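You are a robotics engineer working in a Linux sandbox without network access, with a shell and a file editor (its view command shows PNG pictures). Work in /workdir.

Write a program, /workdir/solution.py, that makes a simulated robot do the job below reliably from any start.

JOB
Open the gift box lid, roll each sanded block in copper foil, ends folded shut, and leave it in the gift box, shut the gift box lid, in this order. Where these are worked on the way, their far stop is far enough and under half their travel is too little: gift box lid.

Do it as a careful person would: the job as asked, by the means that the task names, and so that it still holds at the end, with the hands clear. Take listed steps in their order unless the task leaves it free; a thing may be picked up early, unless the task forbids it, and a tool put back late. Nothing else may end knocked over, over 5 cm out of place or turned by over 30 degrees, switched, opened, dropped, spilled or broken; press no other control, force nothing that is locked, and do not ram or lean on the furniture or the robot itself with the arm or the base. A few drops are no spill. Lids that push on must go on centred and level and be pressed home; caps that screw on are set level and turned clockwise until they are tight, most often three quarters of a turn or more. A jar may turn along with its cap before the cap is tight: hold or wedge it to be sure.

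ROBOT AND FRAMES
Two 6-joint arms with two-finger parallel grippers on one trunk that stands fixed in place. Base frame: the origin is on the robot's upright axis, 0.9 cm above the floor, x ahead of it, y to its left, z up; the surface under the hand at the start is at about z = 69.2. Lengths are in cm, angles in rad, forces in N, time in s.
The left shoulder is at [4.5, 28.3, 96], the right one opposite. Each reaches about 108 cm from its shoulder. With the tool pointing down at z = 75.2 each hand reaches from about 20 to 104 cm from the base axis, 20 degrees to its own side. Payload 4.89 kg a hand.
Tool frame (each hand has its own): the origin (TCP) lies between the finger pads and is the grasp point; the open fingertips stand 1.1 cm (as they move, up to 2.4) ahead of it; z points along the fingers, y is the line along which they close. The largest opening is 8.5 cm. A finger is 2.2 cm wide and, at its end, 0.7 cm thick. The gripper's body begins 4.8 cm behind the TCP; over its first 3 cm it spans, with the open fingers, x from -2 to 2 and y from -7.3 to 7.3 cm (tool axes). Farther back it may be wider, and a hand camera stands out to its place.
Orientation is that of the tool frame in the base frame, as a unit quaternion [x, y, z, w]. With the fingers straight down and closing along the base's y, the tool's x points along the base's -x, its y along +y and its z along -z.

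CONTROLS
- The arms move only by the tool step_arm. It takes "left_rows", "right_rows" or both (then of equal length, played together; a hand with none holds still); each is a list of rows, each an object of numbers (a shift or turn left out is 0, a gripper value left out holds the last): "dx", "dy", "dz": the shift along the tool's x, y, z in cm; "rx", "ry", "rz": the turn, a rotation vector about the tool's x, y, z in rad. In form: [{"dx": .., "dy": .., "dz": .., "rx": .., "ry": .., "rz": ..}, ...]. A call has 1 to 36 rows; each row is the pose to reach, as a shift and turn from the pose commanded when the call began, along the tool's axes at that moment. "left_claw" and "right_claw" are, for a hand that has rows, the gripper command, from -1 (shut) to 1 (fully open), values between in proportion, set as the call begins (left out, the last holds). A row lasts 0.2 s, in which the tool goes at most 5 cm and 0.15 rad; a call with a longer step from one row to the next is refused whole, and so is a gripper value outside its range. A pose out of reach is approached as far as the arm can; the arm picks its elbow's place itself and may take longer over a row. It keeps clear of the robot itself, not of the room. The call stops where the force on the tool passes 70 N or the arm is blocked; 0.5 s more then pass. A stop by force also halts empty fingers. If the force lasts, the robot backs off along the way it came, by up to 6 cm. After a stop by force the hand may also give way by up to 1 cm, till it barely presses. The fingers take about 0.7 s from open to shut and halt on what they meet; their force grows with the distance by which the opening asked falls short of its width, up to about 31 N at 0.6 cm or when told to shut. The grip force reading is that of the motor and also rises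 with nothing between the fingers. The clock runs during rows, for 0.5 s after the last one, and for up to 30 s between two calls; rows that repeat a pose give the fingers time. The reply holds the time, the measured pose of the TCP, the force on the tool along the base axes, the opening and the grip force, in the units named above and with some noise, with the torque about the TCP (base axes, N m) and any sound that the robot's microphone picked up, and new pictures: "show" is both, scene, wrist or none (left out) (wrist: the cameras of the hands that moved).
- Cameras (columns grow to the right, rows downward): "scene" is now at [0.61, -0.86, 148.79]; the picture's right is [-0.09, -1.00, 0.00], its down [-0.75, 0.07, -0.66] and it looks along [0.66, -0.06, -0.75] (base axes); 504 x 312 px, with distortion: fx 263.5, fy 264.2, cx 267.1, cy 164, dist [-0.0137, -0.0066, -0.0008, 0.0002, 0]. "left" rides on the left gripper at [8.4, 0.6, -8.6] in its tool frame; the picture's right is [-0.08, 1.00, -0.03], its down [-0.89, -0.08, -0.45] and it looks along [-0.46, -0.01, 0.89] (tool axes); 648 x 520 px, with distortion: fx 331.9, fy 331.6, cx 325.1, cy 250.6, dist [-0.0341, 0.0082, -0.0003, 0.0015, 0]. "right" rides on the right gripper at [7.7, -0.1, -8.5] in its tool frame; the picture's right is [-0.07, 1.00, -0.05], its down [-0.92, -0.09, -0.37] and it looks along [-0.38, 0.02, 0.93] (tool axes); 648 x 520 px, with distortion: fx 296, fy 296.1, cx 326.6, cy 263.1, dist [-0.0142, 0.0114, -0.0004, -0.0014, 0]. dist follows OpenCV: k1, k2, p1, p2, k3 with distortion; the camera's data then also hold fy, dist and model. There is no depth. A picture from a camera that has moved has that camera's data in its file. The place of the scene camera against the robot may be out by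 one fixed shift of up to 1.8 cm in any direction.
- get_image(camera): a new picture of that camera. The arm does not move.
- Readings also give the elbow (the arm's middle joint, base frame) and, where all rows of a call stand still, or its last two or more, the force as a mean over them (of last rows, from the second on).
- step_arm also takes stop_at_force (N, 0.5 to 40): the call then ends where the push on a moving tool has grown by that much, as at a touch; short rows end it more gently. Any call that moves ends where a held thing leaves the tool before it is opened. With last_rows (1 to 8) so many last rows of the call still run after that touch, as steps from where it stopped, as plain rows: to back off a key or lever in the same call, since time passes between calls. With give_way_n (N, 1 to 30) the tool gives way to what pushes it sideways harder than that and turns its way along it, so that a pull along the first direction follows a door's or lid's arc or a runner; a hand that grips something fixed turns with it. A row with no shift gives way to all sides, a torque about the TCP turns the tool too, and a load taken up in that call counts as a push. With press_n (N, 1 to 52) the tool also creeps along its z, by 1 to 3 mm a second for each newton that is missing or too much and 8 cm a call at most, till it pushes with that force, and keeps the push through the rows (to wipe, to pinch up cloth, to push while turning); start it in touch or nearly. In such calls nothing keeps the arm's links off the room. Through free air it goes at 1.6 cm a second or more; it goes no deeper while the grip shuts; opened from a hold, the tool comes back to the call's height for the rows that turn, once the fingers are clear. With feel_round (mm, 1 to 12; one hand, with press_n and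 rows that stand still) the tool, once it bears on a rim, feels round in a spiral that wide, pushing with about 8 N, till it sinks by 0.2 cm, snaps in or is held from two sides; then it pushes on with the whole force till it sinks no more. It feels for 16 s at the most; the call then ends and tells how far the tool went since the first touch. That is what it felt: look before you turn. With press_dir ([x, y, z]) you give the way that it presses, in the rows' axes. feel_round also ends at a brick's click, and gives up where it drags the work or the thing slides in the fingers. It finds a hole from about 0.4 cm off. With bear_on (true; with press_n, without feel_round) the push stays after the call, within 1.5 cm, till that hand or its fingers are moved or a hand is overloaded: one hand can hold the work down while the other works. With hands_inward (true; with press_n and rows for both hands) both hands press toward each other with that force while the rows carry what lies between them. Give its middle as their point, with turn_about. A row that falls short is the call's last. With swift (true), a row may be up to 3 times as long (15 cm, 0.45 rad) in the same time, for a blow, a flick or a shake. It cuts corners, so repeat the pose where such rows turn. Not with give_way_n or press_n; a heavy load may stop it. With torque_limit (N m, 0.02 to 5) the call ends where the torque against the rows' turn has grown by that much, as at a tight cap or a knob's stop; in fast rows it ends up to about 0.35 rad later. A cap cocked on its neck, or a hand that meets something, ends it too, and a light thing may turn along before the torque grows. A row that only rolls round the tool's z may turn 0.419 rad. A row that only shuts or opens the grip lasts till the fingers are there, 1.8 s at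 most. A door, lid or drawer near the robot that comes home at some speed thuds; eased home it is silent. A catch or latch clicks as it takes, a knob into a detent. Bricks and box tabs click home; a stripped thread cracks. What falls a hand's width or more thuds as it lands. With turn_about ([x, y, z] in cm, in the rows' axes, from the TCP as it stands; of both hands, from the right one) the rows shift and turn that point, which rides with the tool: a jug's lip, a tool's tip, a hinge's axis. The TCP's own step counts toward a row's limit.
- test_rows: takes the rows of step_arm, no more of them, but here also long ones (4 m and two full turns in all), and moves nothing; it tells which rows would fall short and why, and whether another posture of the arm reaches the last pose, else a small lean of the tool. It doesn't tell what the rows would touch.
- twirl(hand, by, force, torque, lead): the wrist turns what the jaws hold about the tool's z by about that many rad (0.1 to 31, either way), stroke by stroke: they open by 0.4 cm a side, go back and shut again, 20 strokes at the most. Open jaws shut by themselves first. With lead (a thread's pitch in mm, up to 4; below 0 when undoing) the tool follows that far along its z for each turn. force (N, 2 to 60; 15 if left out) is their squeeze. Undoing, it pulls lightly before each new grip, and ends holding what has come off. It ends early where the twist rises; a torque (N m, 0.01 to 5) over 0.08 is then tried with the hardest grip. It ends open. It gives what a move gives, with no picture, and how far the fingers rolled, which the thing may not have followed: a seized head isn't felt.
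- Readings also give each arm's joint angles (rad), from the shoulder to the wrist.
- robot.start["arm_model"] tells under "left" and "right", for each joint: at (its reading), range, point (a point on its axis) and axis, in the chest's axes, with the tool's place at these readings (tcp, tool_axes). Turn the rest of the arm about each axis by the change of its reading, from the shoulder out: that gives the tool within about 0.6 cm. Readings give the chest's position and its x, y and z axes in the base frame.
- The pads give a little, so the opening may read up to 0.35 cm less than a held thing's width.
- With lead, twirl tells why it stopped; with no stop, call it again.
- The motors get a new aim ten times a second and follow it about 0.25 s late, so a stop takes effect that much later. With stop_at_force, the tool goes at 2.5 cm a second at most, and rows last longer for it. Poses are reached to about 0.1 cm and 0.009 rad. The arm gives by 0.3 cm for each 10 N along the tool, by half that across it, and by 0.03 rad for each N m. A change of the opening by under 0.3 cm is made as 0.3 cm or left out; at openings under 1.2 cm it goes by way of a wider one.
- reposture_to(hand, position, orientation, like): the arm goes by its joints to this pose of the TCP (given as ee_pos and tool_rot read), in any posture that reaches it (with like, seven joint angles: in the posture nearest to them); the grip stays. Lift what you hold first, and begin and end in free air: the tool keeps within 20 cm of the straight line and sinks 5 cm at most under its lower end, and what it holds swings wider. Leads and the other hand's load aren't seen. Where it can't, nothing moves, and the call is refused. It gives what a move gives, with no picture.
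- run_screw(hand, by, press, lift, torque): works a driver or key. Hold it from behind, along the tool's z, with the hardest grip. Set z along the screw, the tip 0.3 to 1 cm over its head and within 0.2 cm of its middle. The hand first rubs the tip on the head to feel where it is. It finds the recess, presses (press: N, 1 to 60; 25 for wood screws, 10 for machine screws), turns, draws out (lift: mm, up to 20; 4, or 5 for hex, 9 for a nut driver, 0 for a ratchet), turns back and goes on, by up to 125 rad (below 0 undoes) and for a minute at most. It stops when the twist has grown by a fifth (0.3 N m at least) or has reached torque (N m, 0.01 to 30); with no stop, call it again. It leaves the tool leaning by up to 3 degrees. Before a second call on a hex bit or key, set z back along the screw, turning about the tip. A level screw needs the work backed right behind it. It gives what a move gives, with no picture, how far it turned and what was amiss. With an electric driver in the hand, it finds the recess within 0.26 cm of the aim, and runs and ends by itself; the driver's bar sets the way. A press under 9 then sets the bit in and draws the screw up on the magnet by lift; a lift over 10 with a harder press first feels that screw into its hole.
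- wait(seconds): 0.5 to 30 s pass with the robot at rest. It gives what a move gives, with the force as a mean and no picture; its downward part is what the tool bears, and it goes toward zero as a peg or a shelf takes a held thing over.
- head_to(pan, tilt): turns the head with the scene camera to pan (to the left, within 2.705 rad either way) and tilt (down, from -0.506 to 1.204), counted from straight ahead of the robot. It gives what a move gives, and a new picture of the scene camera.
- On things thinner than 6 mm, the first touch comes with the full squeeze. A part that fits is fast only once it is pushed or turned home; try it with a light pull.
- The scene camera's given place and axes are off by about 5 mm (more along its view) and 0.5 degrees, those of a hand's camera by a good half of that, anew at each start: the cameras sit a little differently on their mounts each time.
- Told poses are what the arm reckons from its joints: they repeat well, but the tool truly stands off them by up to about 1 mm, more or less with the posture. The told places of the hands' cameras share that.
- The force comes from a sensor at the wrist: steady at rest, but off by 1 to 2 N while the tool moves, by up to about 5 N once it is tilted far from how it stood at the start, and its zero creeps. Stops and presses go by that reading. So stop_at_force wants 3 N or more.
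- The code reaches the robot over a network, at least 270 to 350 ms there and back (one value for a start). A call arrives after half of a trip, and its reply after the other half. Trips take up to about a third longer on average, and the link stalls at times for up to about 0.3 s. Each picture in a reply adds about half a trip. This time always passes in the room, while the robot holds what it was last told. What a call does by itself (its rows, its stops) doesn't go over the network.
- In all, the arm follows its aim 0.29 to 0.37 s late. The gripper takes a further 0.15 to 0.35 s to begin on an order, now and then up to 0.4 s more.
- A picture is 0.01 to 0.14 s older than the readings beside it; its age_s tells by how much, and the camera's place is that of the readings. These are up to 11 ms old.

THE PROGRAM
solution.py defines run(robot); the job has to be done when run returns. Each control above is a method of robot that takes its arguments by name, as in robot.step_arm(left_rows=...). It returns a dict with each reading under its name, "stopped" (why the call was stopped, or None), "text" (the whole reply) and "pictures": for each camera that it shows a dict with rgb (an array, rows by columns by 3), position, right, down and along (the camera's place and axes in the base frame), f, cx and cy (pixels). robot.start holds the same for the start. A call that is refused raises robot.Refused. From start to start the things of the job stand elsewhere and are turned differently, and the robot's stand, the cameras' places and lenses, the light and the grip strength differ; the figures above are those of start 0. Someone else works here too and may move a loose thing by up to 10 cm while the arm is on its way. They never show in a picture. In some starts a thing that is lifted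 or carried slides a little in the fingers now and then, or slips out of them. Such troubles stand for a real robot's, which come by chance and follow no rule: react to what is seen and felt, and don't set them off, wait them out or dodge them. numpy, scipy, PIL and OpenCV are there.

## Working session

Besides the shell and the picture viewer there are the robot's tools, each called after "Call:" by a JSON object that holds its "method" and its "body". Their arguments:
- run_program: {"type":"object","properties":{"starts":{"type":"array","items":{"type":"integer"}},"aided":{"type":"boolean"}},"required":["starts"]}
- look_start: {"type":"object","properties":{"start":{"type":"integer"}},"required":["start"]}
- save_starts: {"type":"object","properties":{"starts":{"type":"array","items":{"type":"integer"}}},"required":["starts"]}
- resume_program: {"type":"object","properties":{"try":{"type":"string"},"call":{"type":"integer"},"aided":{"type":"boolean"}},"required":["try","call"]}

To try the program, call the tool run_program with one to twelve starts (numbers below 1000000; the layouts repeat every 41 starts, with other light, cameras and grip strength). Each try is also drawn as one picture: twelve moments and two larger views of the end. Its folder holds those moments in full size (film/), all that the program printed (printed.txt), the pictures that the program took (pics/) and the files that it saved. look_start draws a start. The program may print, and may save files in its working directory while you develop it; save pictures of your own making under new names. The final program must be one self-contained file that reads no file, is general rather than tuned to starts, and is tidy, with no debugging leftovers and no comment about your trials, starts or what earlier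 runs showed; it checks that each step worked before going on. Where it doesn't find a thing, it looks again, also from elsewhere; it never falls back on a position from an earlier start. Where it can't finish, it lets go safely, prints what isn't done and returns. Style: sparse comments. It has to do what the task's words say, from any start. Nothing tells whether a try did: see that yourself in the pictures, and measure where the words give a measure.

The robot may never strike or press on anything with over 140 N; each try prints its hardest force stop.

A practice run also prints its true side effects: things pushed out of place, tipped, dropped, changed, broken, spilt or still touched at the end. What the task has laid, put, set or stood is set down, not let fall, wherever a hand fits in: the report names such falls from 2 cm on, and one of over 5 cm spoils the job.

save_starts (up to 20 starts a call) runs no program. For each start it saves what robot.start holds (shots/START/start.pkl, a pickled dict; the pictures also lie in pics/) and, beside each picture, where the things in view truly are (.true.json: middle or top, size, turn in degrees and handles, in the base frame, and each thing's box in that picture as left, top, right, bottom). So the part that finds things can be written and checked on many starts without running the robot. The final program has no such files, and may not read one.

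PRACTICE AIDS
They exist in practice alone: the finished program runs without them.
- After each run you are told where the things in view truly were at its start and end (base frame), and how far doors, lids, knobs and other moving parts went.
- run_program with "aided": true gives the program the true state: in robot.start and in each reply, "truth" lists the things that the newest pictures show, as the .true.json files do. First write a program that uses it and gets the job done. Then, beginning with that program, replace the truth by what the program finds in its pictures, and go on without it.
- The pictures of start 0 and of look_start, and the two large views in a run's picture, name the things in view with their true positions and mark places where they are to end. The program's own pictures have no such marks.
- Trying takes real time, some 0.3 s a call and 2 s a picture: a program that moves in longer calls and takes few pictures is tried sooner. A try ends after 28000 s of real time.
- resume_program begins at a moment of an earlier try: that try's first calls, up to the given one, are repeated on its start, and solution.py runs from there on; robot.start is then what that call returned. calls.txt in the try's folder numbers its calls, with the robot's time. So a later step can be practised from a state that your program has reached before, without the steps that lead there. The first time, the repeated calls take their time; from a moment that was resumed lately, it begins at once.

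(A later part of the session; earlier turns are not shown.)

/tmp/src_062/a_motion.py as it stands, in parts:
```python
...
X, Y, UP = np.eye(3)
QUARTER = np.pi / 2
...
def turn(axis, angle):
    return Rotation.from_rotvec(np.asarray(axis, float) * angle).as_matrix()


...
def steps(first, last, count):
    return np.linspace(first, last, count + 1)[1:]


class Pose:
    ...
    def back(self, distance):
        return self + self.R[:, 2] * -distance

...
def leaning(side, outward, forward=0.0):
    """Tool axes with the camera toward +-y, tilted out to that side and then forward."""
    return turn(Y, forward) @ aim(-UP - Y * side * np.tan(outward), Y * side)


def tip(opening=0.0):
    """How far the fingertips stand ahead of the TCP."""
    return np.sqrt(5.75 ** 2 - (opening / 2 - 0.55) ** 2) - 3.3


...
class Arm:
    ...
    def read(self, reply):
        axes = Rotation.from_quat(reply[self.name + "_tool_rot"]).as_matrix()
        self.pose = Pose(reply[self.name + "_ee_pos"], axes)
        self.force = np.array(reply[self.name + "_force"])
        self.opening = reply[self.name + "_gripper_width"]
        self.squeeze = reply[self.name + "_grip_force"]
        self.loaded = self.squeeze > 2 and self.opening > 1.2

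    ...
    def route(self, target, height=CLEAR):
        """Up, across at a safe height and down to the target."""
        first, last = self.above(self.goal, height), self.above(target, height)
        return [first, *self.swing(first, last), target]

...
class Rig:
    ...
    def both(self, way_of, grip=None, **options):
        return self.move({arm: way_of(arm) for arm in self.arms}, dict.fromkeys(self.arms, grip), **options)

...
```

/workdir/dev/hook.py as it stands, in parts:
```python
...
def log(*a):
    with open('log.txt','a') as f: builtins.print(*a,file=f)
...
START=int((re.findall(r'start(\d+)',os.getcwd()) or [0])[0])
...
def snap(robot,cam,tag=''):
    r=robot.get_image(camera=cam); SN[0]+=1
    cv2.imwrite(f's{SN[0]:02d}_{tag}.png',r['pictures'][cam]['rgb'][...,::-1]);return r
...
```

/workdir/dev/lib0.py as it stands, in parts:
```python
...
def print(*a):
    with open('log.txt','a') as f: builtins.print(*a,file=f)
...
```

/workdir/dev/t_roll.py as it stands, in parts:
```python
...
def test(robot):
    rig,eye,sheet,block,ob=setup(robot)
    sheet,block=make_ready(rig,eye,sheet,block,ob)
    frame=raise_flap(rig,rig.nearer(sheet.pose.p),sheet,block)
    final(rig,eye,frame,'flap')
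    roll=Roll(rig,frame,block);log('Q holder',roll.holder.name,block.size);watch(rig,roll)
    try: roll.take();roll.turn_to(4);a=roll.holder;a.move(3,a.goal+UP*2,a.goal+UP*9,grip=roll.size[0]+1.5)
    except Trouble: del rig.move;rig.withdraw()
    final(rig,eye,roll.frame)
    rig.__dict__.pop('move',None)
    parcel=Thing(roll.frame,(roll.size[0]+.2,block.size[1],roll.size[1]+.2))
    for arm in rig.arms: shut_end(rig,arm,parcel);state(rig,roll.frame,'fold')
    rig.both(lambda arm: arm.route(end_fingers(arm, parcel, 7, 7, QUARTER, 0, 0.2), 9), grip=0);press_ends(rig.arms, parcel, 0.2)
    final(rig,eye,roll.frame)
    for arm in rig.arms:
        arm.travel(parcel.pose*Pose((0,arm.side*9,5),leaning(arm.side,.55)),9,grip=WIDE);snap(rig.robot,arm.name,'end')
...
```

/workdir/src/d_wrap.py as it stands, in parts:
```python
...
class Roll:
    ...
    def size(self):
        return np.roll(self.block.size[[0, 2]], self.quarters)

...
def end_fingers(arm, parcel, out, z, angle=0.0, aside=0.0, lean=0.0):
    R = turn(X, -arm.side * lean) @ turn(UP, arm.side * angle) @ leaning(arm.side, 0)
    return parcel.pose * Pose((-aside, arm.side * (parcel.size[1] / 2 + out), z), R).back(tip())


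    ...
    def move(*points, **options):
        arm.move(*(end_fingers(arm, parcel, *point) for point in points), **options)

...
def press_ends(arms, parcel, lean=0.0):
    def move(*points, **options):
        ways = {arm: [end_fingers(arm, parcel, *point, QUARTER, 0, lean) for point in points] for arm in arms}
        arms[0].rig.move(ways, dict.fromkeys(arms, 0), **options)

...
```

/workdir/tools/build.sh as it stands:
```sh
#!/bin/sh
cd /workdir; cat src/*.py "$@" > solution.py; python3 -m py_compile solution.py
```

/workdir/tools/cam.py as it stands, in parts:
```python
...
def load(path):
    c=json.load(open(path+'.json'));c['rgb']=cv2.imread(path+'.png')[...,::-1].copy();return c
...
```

View /tmp/m65.png

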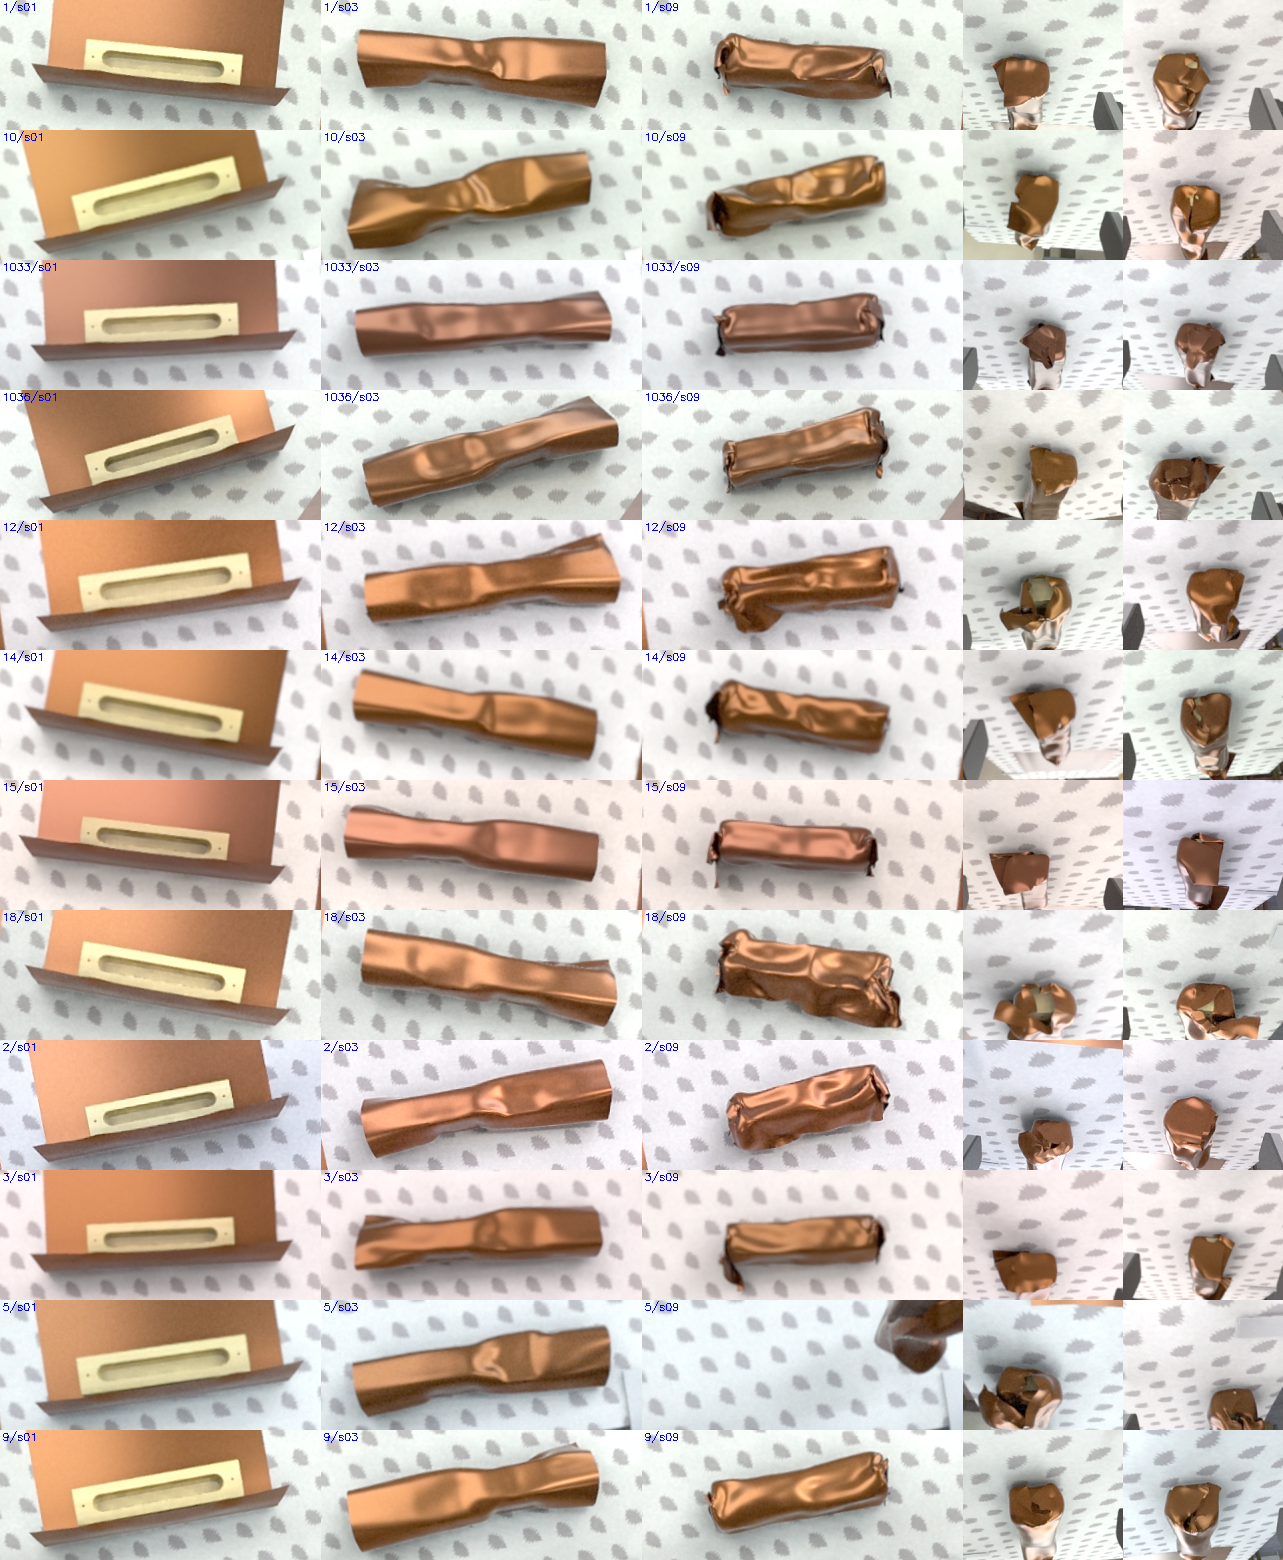

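View /tmp/m62.png

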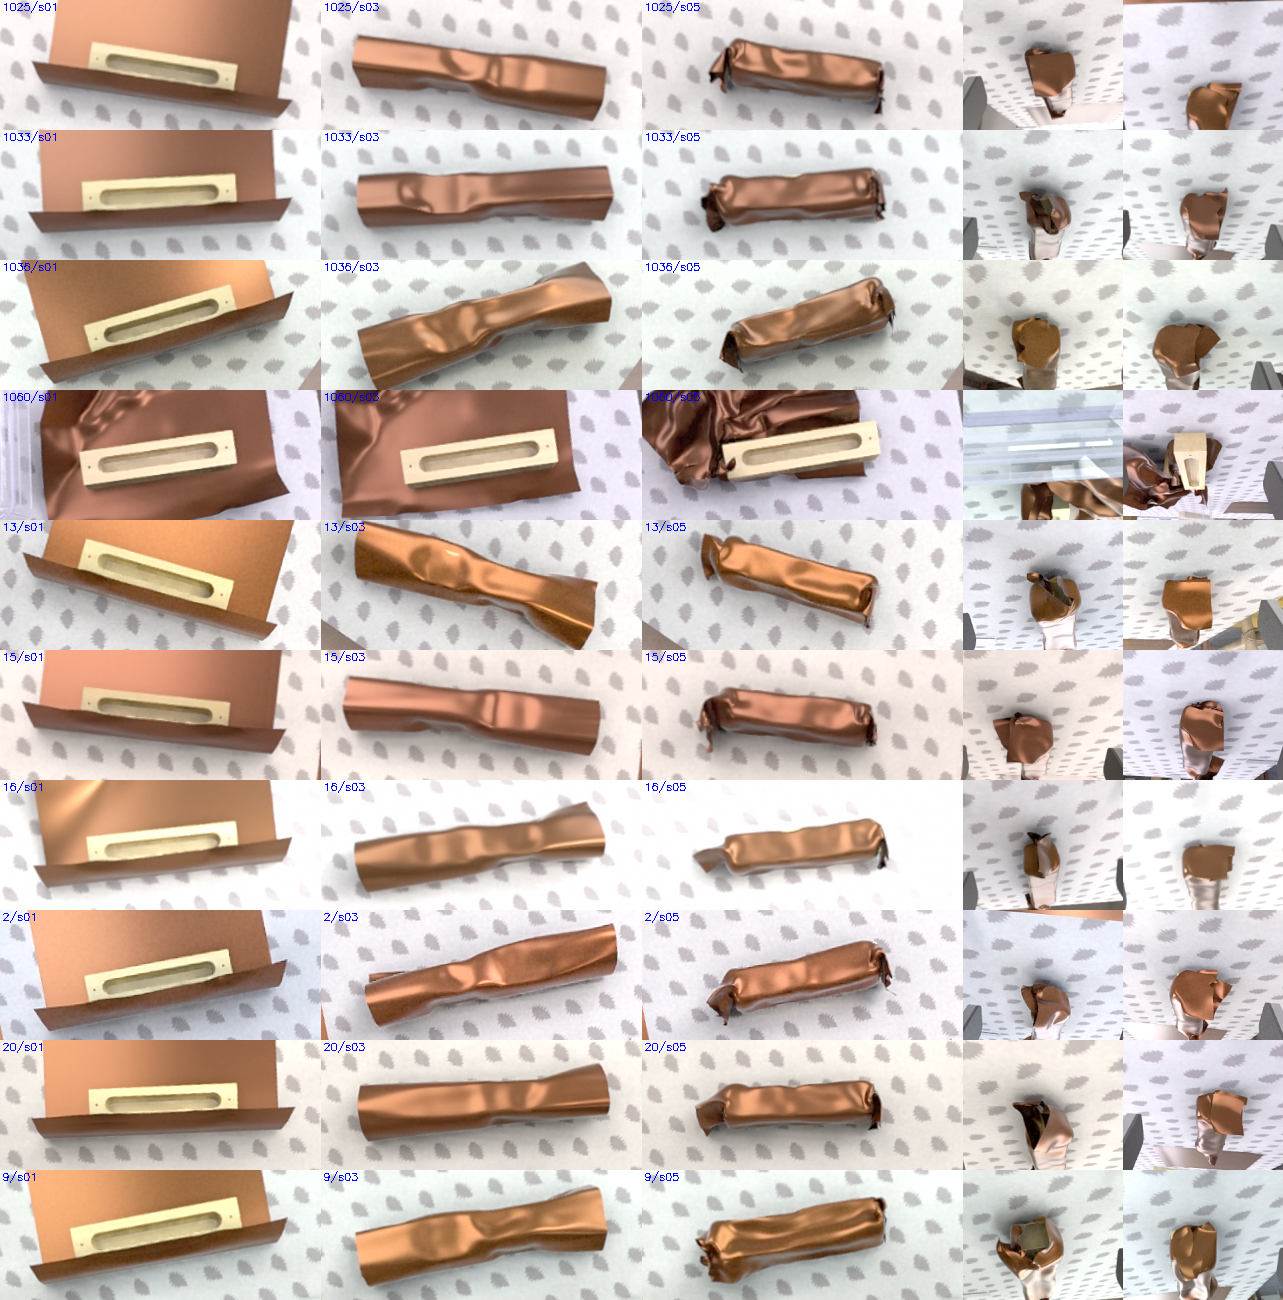

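```bash
cd /workdir && for s in 1 10 3; do echo == $s; grep -A40 "Q ENDtube" runs/065_start$s/log.txt | cut -c1-190 | grep -v "snap\|picture"; done
```

```text
== 1
Q ENDtube w8.53 3.08 b[0.3 -0.1 1.2] yaw0.03 t5 c[0.7 8.6 0.5] [0.1 -8.7 1.1] [-1.6 -9.3 -1.2] [-1.2 9.4 -1.2]
72 [181] shut_end L14 p[52.57 34.22 83.53] f[-0 -0 -0] w8.53 g0 R14 p[51.9 10.18 78.2 ] f[0 -0 -1] w5.4 g0
73 [182] shut_end R3 p[52.28 13.57 73.32] f[0 -0 -1] w5.4 g0
74 [185] clasp R1 p[52.26 13.59 73.34] f[-0 -0 -1] w2.81 g15
75 [186] shut_end R1 p[52.26 13.58 73.33] f[0 -0 -1] w2.81 g15
76 [188] fold_end L5 p[53.4 24.55 77.88] f[0 0 0] w7.52 g0
77 [190] fold_end L3 p[53.36 24.57 71.98] f[-0 0 0] w7.52 g0
78 [192] fold_end L4 p[53.39 24.59 72.92] f[-0 -0 -0] w2.28 g0
79 [194] fold_end L1 p[53.39 24.58 72.92] f[-1 -1 0] w0.4 g6
80 [197] fold_end L12 p[51.96 23.84 72.97] f[-5 4 0] w0.2 g1
81 [200] fold_end L7 p[52.03 23.8 79.04] f[0 -0 -0] w1.0 g0
82 [202] press_ends L4 p[53.59 26.87 73.08] f[-0 0 1] w0.0 g19
83 [204] press_ends L8 p[53.29 23.29 73.15] f[-0 2 0] w0.0 g20
84 [206] press_ends L5 p[53.54 26.43 79.94] f[-0 0 -0] w0.0 g20
85 [208] shut_end R1 p[52.24 13.59 73.3 ] f[0 -0 -1] w2.81 g15
86 [210] shut_end R6 p[51.84 9.08 79.83] f[0 -0 -2] w4.32 g0
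Q fold w0.0 4.32 b[0. -0.6 1.2] yaw-0.01 t3 c[-0.3 6.5 1.1] [-0.1 -7.9 1.4] [-1.8 -8.5 -1. ] [-2.6 6.5 -0.3]
89 [216] shut_end L20 p[53.19 22.62 78.2 ] f[0 2 1] w5.4 g0 R20 p[51.87 -21.93 83.68] f[-0 0 -0] w4.32 g0
90 [218] shut_end L3 p[52.82 19.2 73.21] f[0 2 0] w5.4 g0
91 [220] clasp L1 p[52.82 19.22 73.23] f[0 2 1] w2.81 g15
92 [222] shut_end L1 p[52.83 19.34 73.37] f[0 2 1] w2.81 g15
93 [224] fold_end R9 p[51.78 8.2 77.92] f[-0 0 -0] w7.52 g0
94 [226] fold_end R3 p[51.76 8.16 71.98] f[-0 0 -0] w7.52 g0
95 [228] fold_end R4 p[51.74 8.2 72.86] f[-0 -0 -1] w2.24 g1
96 [230] fold_end R1 p[51.64 8.22 72.9 ] f[-2 1 -1] w0.24 g10
97 [233] fold_end R12 p[50.44 9.16 72.95] f[-6 -2 -1] w0.16 g9
98 [236] fold_end R7 p[50.58 9.19 78.96] f[-0 0 -1] w0.96 g0
99 [238] press_ends R4 p[51.58 5.96 73.13] f[-0 0 0] w0.0 g20
100 [241] press_ends R8 p[51.81 8.95 73.1 ] f[-0 -0 -0] w0.0 g20 touch8
101 [243] press_ends R5 p[51.57 6.34 79.93] f[-0 0 -1] w0.0 g20
102 [244] shut_end L1 p[52.9 19.45 73.35] f[0 2 0] w2.81 g14
103 [246] shut_end L6 p[53.28 23.88 80.01] f[1 2 0] w4.32 g0
Q fold w4.32 0.0 b[0.1 -0.1 1.1] yaw-0.01 t4 c[-0.4 6.8 0.7] [-0. -5.6 1.2] [-2.1 -6.8 1.5] [-2.8 6.7 -0.4]
106 [251] test L12 p[53.91 29.89 79.88] f[-0 0 0] w0.0 g20 R12 p[51.23 2.94 79.78] f[0 0 -1] w0.0 g20
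107 [252] press_ends L4 p[53.7 27.41 73.07] f[0 1 0] w0.0 g20 R4 p[51.49 5.44 73.07] f[0 0 -1] w0.0 g20
108 [255] press_ends L8 p[53.3 24 73.05] f[0 3 0] w0.0 g19 R8 p[51.8 8.78 73.04] f[-0 -2 -1] w0.0 g20 touch8
109 [257] press_ends L5 p[53.58 26.89 79.8 ] f[-0 0 -0] w0.0 g19 R5 p[51.47 5.92 79.88] f[-0 0 -1] w0.0 g20
--
Q ENDtube w8.48 0.0 b[0. 0. 1.1] yaw-0.01 t3 c[-0.3 6.2 0.9] [-0.1 -5.6 1.2] [-2.1 -6.9 1.4] [-2.8 6.1 -0.5]
113 [267] test L17 p[53.5 25.4 75.5] f[0 1 1] w8.48 g0
115 [271] test L11 p[53.48 31.47 83.56] f[-0 -0 0] w8.48 g0 R11 p[51.74 7.46 75.45] f[0 -0 -1] w8.53 g0
== 10
Q ENDtube w8.51 3.11 b[0.2 -0. 1.1] yaw0.02 t3 c[1. 8. 1.] [0.3 -8.4 0.7] [-1.6 -8.1 -1.1] [-1.9 10.5 0.5]
72 [199] shut_end L15 p[50.83 22.02 82.75] f[0 0 0] w8.51 g0 R15 p[52.26 -2.04 77.54] f[-0 2 -0] w5.63 g0
73 [200] shut_end R3 p[51.41 1.08 72.6 ] f[0 2 0] w5.63 g0
74 [202] clasp R1 p[51.41 1.07 72.61] f[0 2 0] w2.95 g22
75 [204] shut_end R1 p[51.38 1.17 72.57] f[0 1 2] w2.95 g23
76 [206] fold_end L5 p[48.63 12.34 77.05] f[0 0 0] w7.52 g0
77 [208] fold_end L3 p[48.6 12.33 71.28] f[0 0 0] w7.52 g0
78 [210] fold_end L4 p[48.65 12.31 72.16] f[0 -0 -0] w2.29 g0
79 [212] fold_end L1 p[48.67 12.31 72.17] f[1 0 -1] w0.23 g2
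80 [216] fold_end L12 p[47.56 11.35 72.23] f[-2 2 0] w0.2 g0
81 [219] fold_end L7 p[47.62 11.36 78.32] f[0 -0 -1] w1.01 g0
82 [220] press_ends L4 p[48.07 14.57 72.36] f[0 0 0] w0.0 g30
83 [223] press_ends L8 p[48.89 11.28 72.33] f[-0 1 -0] w0.0 g29 touch8
84 [225] press_ends L5 p[48.17 14.03 79.12] f[0 0 -1] w0.0 g30
85 [226] shut_end R1 p[51.47 0.98 72.56] f[-1 2 -0] w2.95 g23
86 [229] shut_end R6 p[52.5 -3.42 79.16] f[-0 2 -0] w4.45 g0
Q fold w0.0 4.45 b[0. -0.1 1. ] yaw-0.00 t0 c[1.3 6. 1.4] [1.1 -8. 0.7] [-2.9 -7.9 -0.9] [-1.8 6.7 1.1]
89 [234] shut_end L16 p[49.17 9.94 77.56] f[3 2 -1] w5.6 g0 R16 p[52.56 -22.01 82.8 ] f[-0 1 -0] w4.45 g0
90 [236] shut_end L3 p[50.02 6.61 72.55] f[2 2 -1] w5.6 g0
91 [238] clasp L1 p[50.03 6.6 72.54] f[2 2 -1] w2.92 g23
92 [239] shut_end L1 p[49.99 6.67 72.51] f[3 2 -1] w2.92 g23
93 [241] fold_end R5 p[52.79 -4.43 77.17] f[-1 1 -0] w7.56 g0
94 [243] fold_end R3 p[52.85 -4.54 71.27] f[-0 1 0] w7.56 g0
95 [244] fold_end R4 p[52.87 -4.47 72.2 ] f[-1 1 -0] w2.16 g0
96 [246] fold_end R1 p[52.88 -4.47 72.17] f[-1 2 -1] w0.32 g3
97 [250] fold_end R12 p[51.56 -4.12 72.27] f[-1 -1 -0] w0.4 g0 stopped in row 12 (right hand): the held thing left the tool; the commanded pose is now the measured one
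98 [251] fold_end R1 p[51.55 -4.15 72.26] f[-1 0 -0] w0.4 g0
99 [252] fold_end R1 p[51.55 -4.15 72.26] f[-1 0 -0] w0.4 g0
100 [255] fold_end R7 p[51.49 -4.1 78.28] f[-0 1 -0] w1.21 g0
101 [257] press_ends R4 p[53.38 -6.74 72.35] f[-1 1 1] w0.0 g31
102 [260] press_ends R8 p[52.55 -3.35 72.4 ] f[0 -5 0] w0.0 g31
103 [261] press_ends R5 p[53.25 -6.29 79.15] f[-1 1 -1] w0.0 g31
104 [262] shut_end L1 p[50.08 6.78 72.7 ] f[2 3 3] w2.92 g23
105 [266] shut_end L6 p[48.95 11.15 79.13] f[2 2 -2] w4.45 g0
Q fold w4.45 0.0 b[-0. 0.1 1. ] yaw-0.00 t1 c[1.3 6.2 1.5] [-0.4 -6.2 1. ] [-0.9 -6.9 -0.5] [-1.8 7.3 1.1]
108 [270] test L12 p[47.42 17.46 79.06] f[1 1 -1] w0.0 g31 R12 p[54.07 -9.61 79.06] f[-1 2 -0] w0.0 g30
109 [272] press_ends L4 p[47.94 14.97 72.36] f[1 1 -1] w0.0 g31 R4 p[53.52 -7.22 72.31] f[-1 2 0] w0.0 g31
--
Q ENDtube w8.51 0.0 b[0.1 -0. 1. ] yaw-0.02 t1 c[1.2 6. 1.6] [-0.4 -6.1 0.9] [-1. -6.8 -0.4] [-1.8 6.5 1.5]
115 [285] test L13 p[48.57 12.59 74.69] f[2 2 -1] w8.51 g0
117 [288] test L11 p[48.59 22.08 82.85] f[0 -0 -0] w8.51 g0 R11 p[52.84 -4.79 74.68] f[-0 2 0] w8.51 g0
== 3
Q ENDtube w8.51 3.17 b[0.2 0.2 1.2] yaw0.01 t3 c[-0.3 9. 0.6] [0.5 -8.7 0.5] [0.8 -9.2 -1.1] [0.9 9.8 -1.1]
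72 [177] shut_end L14 p[58.35 22.89 82.88] f[-1 -0 0] w8.51 g0 R14 p[58.63 -1.15 77.58] f[-1 1 0] w5.25 g0
73 [179] shut_end R3 p[58.54 2.33 72.65] f[-1 0 0] w5.25 g0
74 [181] clasp R1 p[58.53 2.33 72.67] f[-1 1 0] w2.59 g12
75 [182] shut_end R1 p[58.53 2.33 72.67] f[-1 1 0] w2.59 g12
76 [184] fold_end L5 p[58.03 13 77.13] f[0 -0 0] w7.52 g0
77 [186] fold_end L3 p[58.08 12.98 71.33] f[-1 -0 0] w7.52 g0
78 [188] fold_end L4 p[58 13.06 72.24] f[-1 -0 -1] w2.08 g0
79 [190] fold_end L1 p[57.95 12.98 72.27] f[-2 -3 0] w0.32 g3
80 [193] fold_end L12 p[56.59 12.09 72.26] f[-6 1 3] w0.29 g2
81 [196] fold_end L7 p[56.82 12.02 78.27] f[-1 -0 -0] w1.09 g0
82 [198] press_ends L4 p[57.97 15.33 72.53] f[-0 -0 1] w0.0 g17
83 [201] press_ends L8 p[58.14 11.92 72.52] f[-0 2 0] w0.0 g17 touch8
84 [203] press_ends L5 p[57.88 14.87 79.11] f[-1 -0 -0] w0.0 g17
85 [204] shut_end R1 p[58.56 2.09 72.7 ] f[-1 0 -0] w2.59 g12
86 [207] shut_end R6 p[58.69 -2.36 79.33] f[-1 1 -0] w4.13 g0
Q fold w0.0 4.13 b[0.1 -0.1 1.2] yaw-0.01 t3 c[-0.6 5.7 0.9] [-0. -8.3 0.8] [0.9 -8.6 -0.9] [-3.1 6.9 -1.1]
89 [212] shut_end L20 p[58.09 11.42 77.61] f[0 -1 -0] w5.25 g0 R20 p[58.69 -22.03 82.99] f[0 0 0] w4.13 g0
90 [214] shut_end L3 p[58.21 7.99 72.68] f[1 -0 -1] w5.25 g0
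91 [217] clasp L1 p[58.22 8.01 72.62] f[0 -0 -1] w2.59 g12
92 [218] shut_end L1 p[58.22 8.01 72.62] f[0 -0 -0] w2.59 g12
93 [220] fold_end R9 p[58.71 -2.69 77.19] f[0 0 1] w7.52 g0
94 [222] fold_end R3 p[58.71 -2.71 71.33] f[0 0 1] w7.52 g0
95 [224] fold_end R4 p[58.64 -2.69 72.22] f[0 -0 -0] w2.05 g0
96 [226] fold_end R1 p[58.64 -2.66 72.21] f[-1 2 -1] w0.26 g3
97 [230] fold_end R12 p[57.29 -1.93 72.19] f[-5 -2 0] w0.29 g4
98 [233] fold_end R7 p[57.45 -1.83 78.27] f[0 0 -0] w1.09 g0
99 [235] press_ends R4 p[58.8 -4.92 72.54] f[1 0 0] w0.0 g17
100 [237] press_ends R8 p[58.7 -1.54 72.5 ] f[0 -4 0] w0.0 g17
101 [240] press_ends R5 p[58.75 -4.58 79.17] f[0 0 0] w0.0 g17
102 [241] shut_end L1 p[58.21 8.02 72.64] f[0 -0 -1] w2.59 g12
103 [243] shut_end L6 p[58.03 12.51 79.17] f[-0 -1 -1] w4.13 g0
Q fold w4.13 0.0 b[0.1 0. 1.1] yaw0.01 t3 c[-0.6 5.8 0.6] [-0.8 -5.9 1. ] [-2. -6. -0.1] [-3.5 5.4 -1. ]
106 [248] test L12 p[57.85 18.37 79.1 ] f[0 -0 -0] w0.0 g12 R12 p[58.92 -7.97 79.16] f[-0 0 0] w0.0 g17
107 [249] press_ends L4 p[57.97 15.79 72.49] f[-1 0 0] w0.0 g13 R4 p[58.82 -5.44 72.39] f[-0 0 0] w0.0 g17
108 [252] press_ends L8 p[58.08 12.29 72.39] f[-0 2 -0] w0.0 g13 R8 p[58.62 -2.02 72.37] f[-0 -2 0] w0.0 g17 touch8
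109 [254] press_ends L5 p[57.84 15.3 79.15] f[0 -0 -0] w0.0 g12 R5 p[58.74 -4.98 79.15] f[-0 1 0] w0.0 g17
--
Q ENDtube w0.0 8.51 b[0.1 0. 1.1] yaw0.01 t3 c[-0.6 5.6 0.6] [-0.9 -6. 0.9] [-2.1 -6.1 -0.2] [-3.6 5.5 -1. ]
113 [262] test L12 p[57.99 14.13 74.76] f[0 0 -1] w8.48 g0 R12 p[58.22 -21.93 82.91] f[0 0 0] w8.51 g0
115 [266] test L11 p[57.99 22 82.85] f[-0 -0 -0] w8.48 g0 R11 p[58.8 -3.87 74.77] f[-1 1 0] w8.51 g0
```

```bash
cd /workdir && for d in runs/06[2-5]_*; do echo -n "${d##*/} "; grep -m1 "Q ENDtube" $d/log.txt | cut -d' ' -f5- | cut -c1-120; done; python3 - <<'E'
import pickle,glob
c,T,*_=pickle.load(open('/workdir/runs/065_start1/s09_tube.pkl','rb'))
T=T.get('things',T) if isinstance(T,dict) else T
for t in T:
    if 'foil' in t['name'] or 'block' in t['name']: print(t)
E
```

```text
062_start1025 b[0.1 0.1 1.2] yaw0.02 t4 c[1. 8.3 0.8] [-0.4 -9.1 1.4] [-0.2 -9.4 -1.1] [0.1 9.4 -1.1]
062_start1033 b[0.1 -0. 1. ] yaw-0.01 t4 c[0.5 9. 1.1] [0.7 -8.8 0.3] [-0.2 -9.8 -0.9] [0.5 9.1 -1. ]
062_start1036 b[0.1 0.1 1.3] yaw-0.01 t1 c[-0.9 8.9 1. ] [0.3 -8.8 1. ] [-0.5 -9.6 -1.1] [-1.8 9.2 -1.2]
062_start1060 b[0.1 -0. 1. ] yaw-0.01 t0 c[-3. 11.4 0.3] [-3.8 -7.5 0.4] [12.7 -8.1 0.5] [7.4 8.3 -0.9]
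062_start13 b[0. 0.2 1.2] yaw-0.01 t2 c[0.7 8.6 0.7] [-0.1 -9. 0.6] [-1.8 -9.8 -1.2] [-0.7 9. -1.2]
062_start15 b[0.1 -0. 1. ] yaw0.01 t1 c[0.8 8.9 1.5] [0.6 -8.9 0.7] [1.2 -9. -1. ] [0. 9.8 -1. ]
062_start16 b[0.1 0.2 1.1] yaw0.01 t1 c[0.3 8.9 1.3] [0.1 -9. 1. ] [0.9 -9.6 -1.1] [0.2 9.1 -0.6]
062_start2 b[0. -0. 1.4] yaw0.01 t4 c[0.2 8.7 1.4] [0.5 -8.3 1.9] [-0.7 -10. -1.4] [-0.6 8.8 -1.4]
062_start20 b[0.1 0.1 1.1] yaw-0.00 t1 c[-0.5 9. 1.3] [1.1 -8.4 1. ] [1.3 -9.6 -1.1] [0.2 9.4 -1.1]
062_start9 b[0.1 0.1 1.3] yaw-0.01 t2 c[-1. 9. 1.2] [0.6 -8.4 0.3] [-1.2 -9.8 -1.2] [-1.1 9. -1.2]
063_start20 064_start1 b[0. 0. 1.1] yaw-0.00 t0 c[0.1 9.2 1.1] [0.2 -8.7 1.3] [0.4 -9.4 -0.9] [0.3 9.4 -1.1]
064_start10 b[0.1 -0.1 1.2] yaw0.01 t4 c[1.2 8.2 1.1] [1.1 -8.3 1.5] [-2. -9.7 -1. ] [-1.1 9. -1.1]
064_start1033 b[0. 0. 1.1] yaw0.01 t2 c[0.4 9. 1.2] [0.3 -9. 1.3] [-0.1 -9.7 -1. ] [0.1 9.3 -1.1]
064_start1036 b[0.2 -0.1 1.2] yaw-0.01 t3 c[-0.5 9.1 1.5] [0.3 -9.1 1.2] [1.2 -9.5 -1.2] [0.6 9.5 -1.2]
064_start12 064_start14 b[0. -0.1 1.1] yaw-0.01 t1 c[-0.8 9.2 0.8] [0.5 -8.1 1. ] [-0.8 -9.9 -1.1] [0.3 8.8 -1.1]
064_start15 b[0.3 -0. 1. ] yaw0.02 t6 c[0.8 8.5 1. ] [0.1 -8.9 1.3] [0.8 -9.2 -0.9] [0.7 9.7 -1. ]
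064_start18 064_start2 b[0. 0.1 1.2] yaw0.01 t2 c[1.2 8.2 0.2] [-0.5 -8.9 1.2] [-0.6 -8.9 -1.2] [-0.6 9.8 -1.1]
064_start3 b[0.1 0.2 1.3] yaw-0.00 t5 c[1.3 8. 0.3] [-0.8 -8.8 1.2] [1.7 -9.1 -1.2] [0.8 9.9 -1.2]
064_start5 b[0. -0.1 1.2] yaw0.01 t3 c[0.3 8.4 0.3] [-0.1 -9.1 0.9] [-0.8 -9.2 -1.2] [-1.1 9.7 -1.2]
064_start9 b[0.1 0.1 1.4] yaw-0.01 t3 c[-1. 9.3 1.2] [0.3 -8.1 0.3] [-1.3 -9.6 -1.3] [-1. 9.2 -1.3]
065_start1 b[0.3 -0.1 1.2] yaw0.03 t5 c[0.7 8.6 0.5] [0.1 -8.7 1.1] [-1.6 -9.3 -1.2] [-1.2 9.4 -1.2]
065_start10 b[0.2 -0. 1.1] yaw0.02 t3 c[1. 8. 1.] [0.3 -8.4 0.7] [-1.6 -8.1 -1.1] [-1.9 10.5 0.5]
065_start1033 b[0. -0. 1.2] yaw0.01 t1 c[-0.1 9. 1.2] [0.1 -8.9 1.4] [1.2 -9.8 -1.2] [1. 9.3 -1.2]
065_start1036 b[0.1 0. 1.1] yaw0.01 t1 c[-0.1 9.1 1.4] [0.4 -8.6 0.9] [-0. -10.2 -1. ] [1.3 8.6 -1.1]
065_start12 b[0.1 0.1 1.2] yaw0.00 t2 c[-1.2 8.9 1.4] [-0.2 -9.2 0.8] [-1. -10.1 -1.2] [-0.1 8.8 -1.2]
065_start14 b[0.1 0.1 1.2] yaw-0.01 t0 c[1.2 8.4 0. ] [0.6 -8.4 1.1] [-1. -9.3 -1.2] [-0.1 9.6 -1.2]
065_start15 b[-0.1 0. 1. ] yaw-0.01 t2 c[1. 8.5 0.3] [-0.1 -8.9 1.3] [1.2 -9.1 -1. ] [0.9 9.9 -1. ]
065_start18 b[0. -0.1 1.2] yaw-0.00 t1 c[-1.2 9.1 0.9] [0.3 -8.9 1.2] [-0.6 -9.9 -1. ] [-0.3 8.9 -1.1]
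065_start2 b[0.2 -0.2 1.2] yaw0.01 t2 c[-0.1 9.1 1.1] [0.2 -8.7 0.6] [-1.9 -9.2 -1. ] [-0.6 9.5 -1.2]
065_start3 b[0.2 0.2 1.2] yaw0.01 t3 c[-0.3 9. 0.6] [0.5 -8.7 0.5] [0.8 -9.2 -1.1] [0.9 9.8 -1.1]
065_start5 b[0. -0.1 1. ] yaw-0.01 t3 c[0.9 8.5 0.6] [0.2 -8.9 1. ] [-1.2 -9.2 -1. ] [-0.9 9.5 -1. ]
065_start9 b[0.2 0.1 1.3] yaw0.01 t1 c[-0.1 8.7 1.1] [-0.3 -8.8 1.3] [-0.7 -9.1 -1.2] [-1.8 9.7 -1.2]
{'name': 'copper foil sheet', 'centre': [52.2, 16.9, 71.9], 'corners': [[53.5, 10.1, 71.8], [54.9, 22.1, 71.4], [50.4, 22.7, 71.0], [49.8, 9.7, 72.9]], 'top_z': 74.4, 'own_corners': [[52.9, 22.6, 72.4], [51.9, 10.8, 72.7], [49.8, 9.7, 72.9], [50.4, 22.7, 71.0]], 'lies_open': 0.18}
{'name': 'copper foil sheet', 'centre': [53.1, -6.8, 70.5], 'corners': [[60.6, -17.1, 70.7], [62.5, 1.8, 70.7], [45.6, 3.5, 70.7], [43.8, -15.4, 70.7]], 'top_z': 70.7, 'own_corners': [[45.6, 3.5, 70.7], [43.8, -15.4, 70.7], [60.6, -17.1, 70.7], [62.5, 1.8, 70.7]], 'lies_open': 1.0}
{'name': 'sanded block', 'centre': [52.6, 16.4, 71.5], 'size': [12.2, 2.6, 1.8], 'yaw': -96.0, 'tilt': 3, 'foot_top_z': [70.5, 72.5]}
{'name': 'sanded block', 'centre': [79.8, -19.8, 71.3], 'size': [12.2, 2.6, 1.8], 'yaw': -154.0, 'tilt': 0, 'foot_top_z': [70.4, 72.2]}
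```

```bash
cd /workdir && cp -r src /tmp/src_065 && sed -i 's/^WATCH=0;V=.*/WATCH=0/' dev/t_roll.py && python3 - <<'E'
import re
s=open('/workdir/dev/t_roll.py').read()
s=s.replace("    rig.both(lambda arm: arm.route(end_fingers(arm, parcel, 7, 7, QUARTER, 0, 0.2), 9), grip=0);press_ends(rig.arms, parcel, 0.2)\n","")
open('/workdir/dev/t_roll.py','w').write(s)
E
cat > dev/t_fold.py <<'E'
V={9:'A',3:'A',10:'B',15:'B',12:'C',1033:'C',5:'D',1036:'D',18:'E',2:'E',14:'F',1:'F'}[START]
def fold_end(arm,parcel):
    w=parcel.size[0];log('Q variant',V)
    def P(out,z,x=0,a=0,g=None):
        R=turn(UP,arm.side*a)@leaning(arm.side,0)
        return parcel.pose*Pose((x,arm.side*(parcel.size[1]/2+out),z),R).back(tip(arm.grip if g is None else g))
    def pic(t): snap(arm.rig.robot,arm.name,'st'+t)
    N=1.45
    def start(out):
        arm.move(*arm.route(P(out,5,g=0),9),grip=7.5);arm.move(P(out,3.4),P(out,1.2),P(out,.1))
    def pinch(out,g=.35):
        arm.move(P(out,.1,g=0),speed=.25,grip=w-.6);arm.move(grip=g);pic('pinch')
    def wipe():
        g=w+1.2
        arm.move(3,grip=g);arm.move(P(N,.15),P(N,.15,-g/2-w/2-.3),speed=.5);pic('wipe')
        arm.move(P(N+2,.3,-g/2-w/2-.8),speed=1)
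    def press():
        arm.move(P(4.5,.3,g=0),2,grip=.7);arm.move(P(1.0,.2),speed=.5,stop_at_force=6);arm.move(P(2,.2),P(3,.5),P(3.5,1.5));pic('press');arm.move(P(4,7))
    def twist():
        arm.move(grip=.9)
        arm.move(*(P(1.1+1.1*np.cos(a)+.35*a,.15,-1.5*np.sin(a),a) for a in steps(0,1.6,12)));pic('twist')
        arm.move(3,arm.goal+UP*6,speed=1.5,grip=1.4);arm.move(P(4.5,6),P(4.5,2))
    def top():
        arm.move(*arm.route(P(N,4.5,g=0),9),grip=.5);arm.move(P(N,3.2));arm.move(P(N,.25),speed=.5,stop_at_force=15)
        arm.move(P(N+.6,.5),P(N+2.5,1),P(N+3.5,1.5));pic('top');arm.move(3,grip=7.5)
    if V=='A': start(2.2);pinch(2.2);wipe()
    if V=='B': start(1.55);pinch(1.55);wipe()
    if V=='C':
        start(N);arm.move(P(N,.1,4.2),speed=.5);pic('in');arm.move(P(N+.3,.1,2),P(N+.1,.1,0),speed=1);arm.move(P(N+.1,.1,-3.75-w/2-.3),speed=.5);pic('wipe');arm.move(P(N+2,1.3,-6))
    if V=='D': start(2.2);pinch(2.2);twist()
    if V=='E': top();arm.move(P(4,.1),P(1.6,.1),speed=1);pinch(1.6);wipe()
    if V=='F': top();arm.move(P(4,.1),P(2.2,.1),speed=1);pinch(2.2)
    press();return True
E
tools/build.sh dev/hook.py dev/t_roll.py dev/t_fold.py
```

```text
(no output)
```

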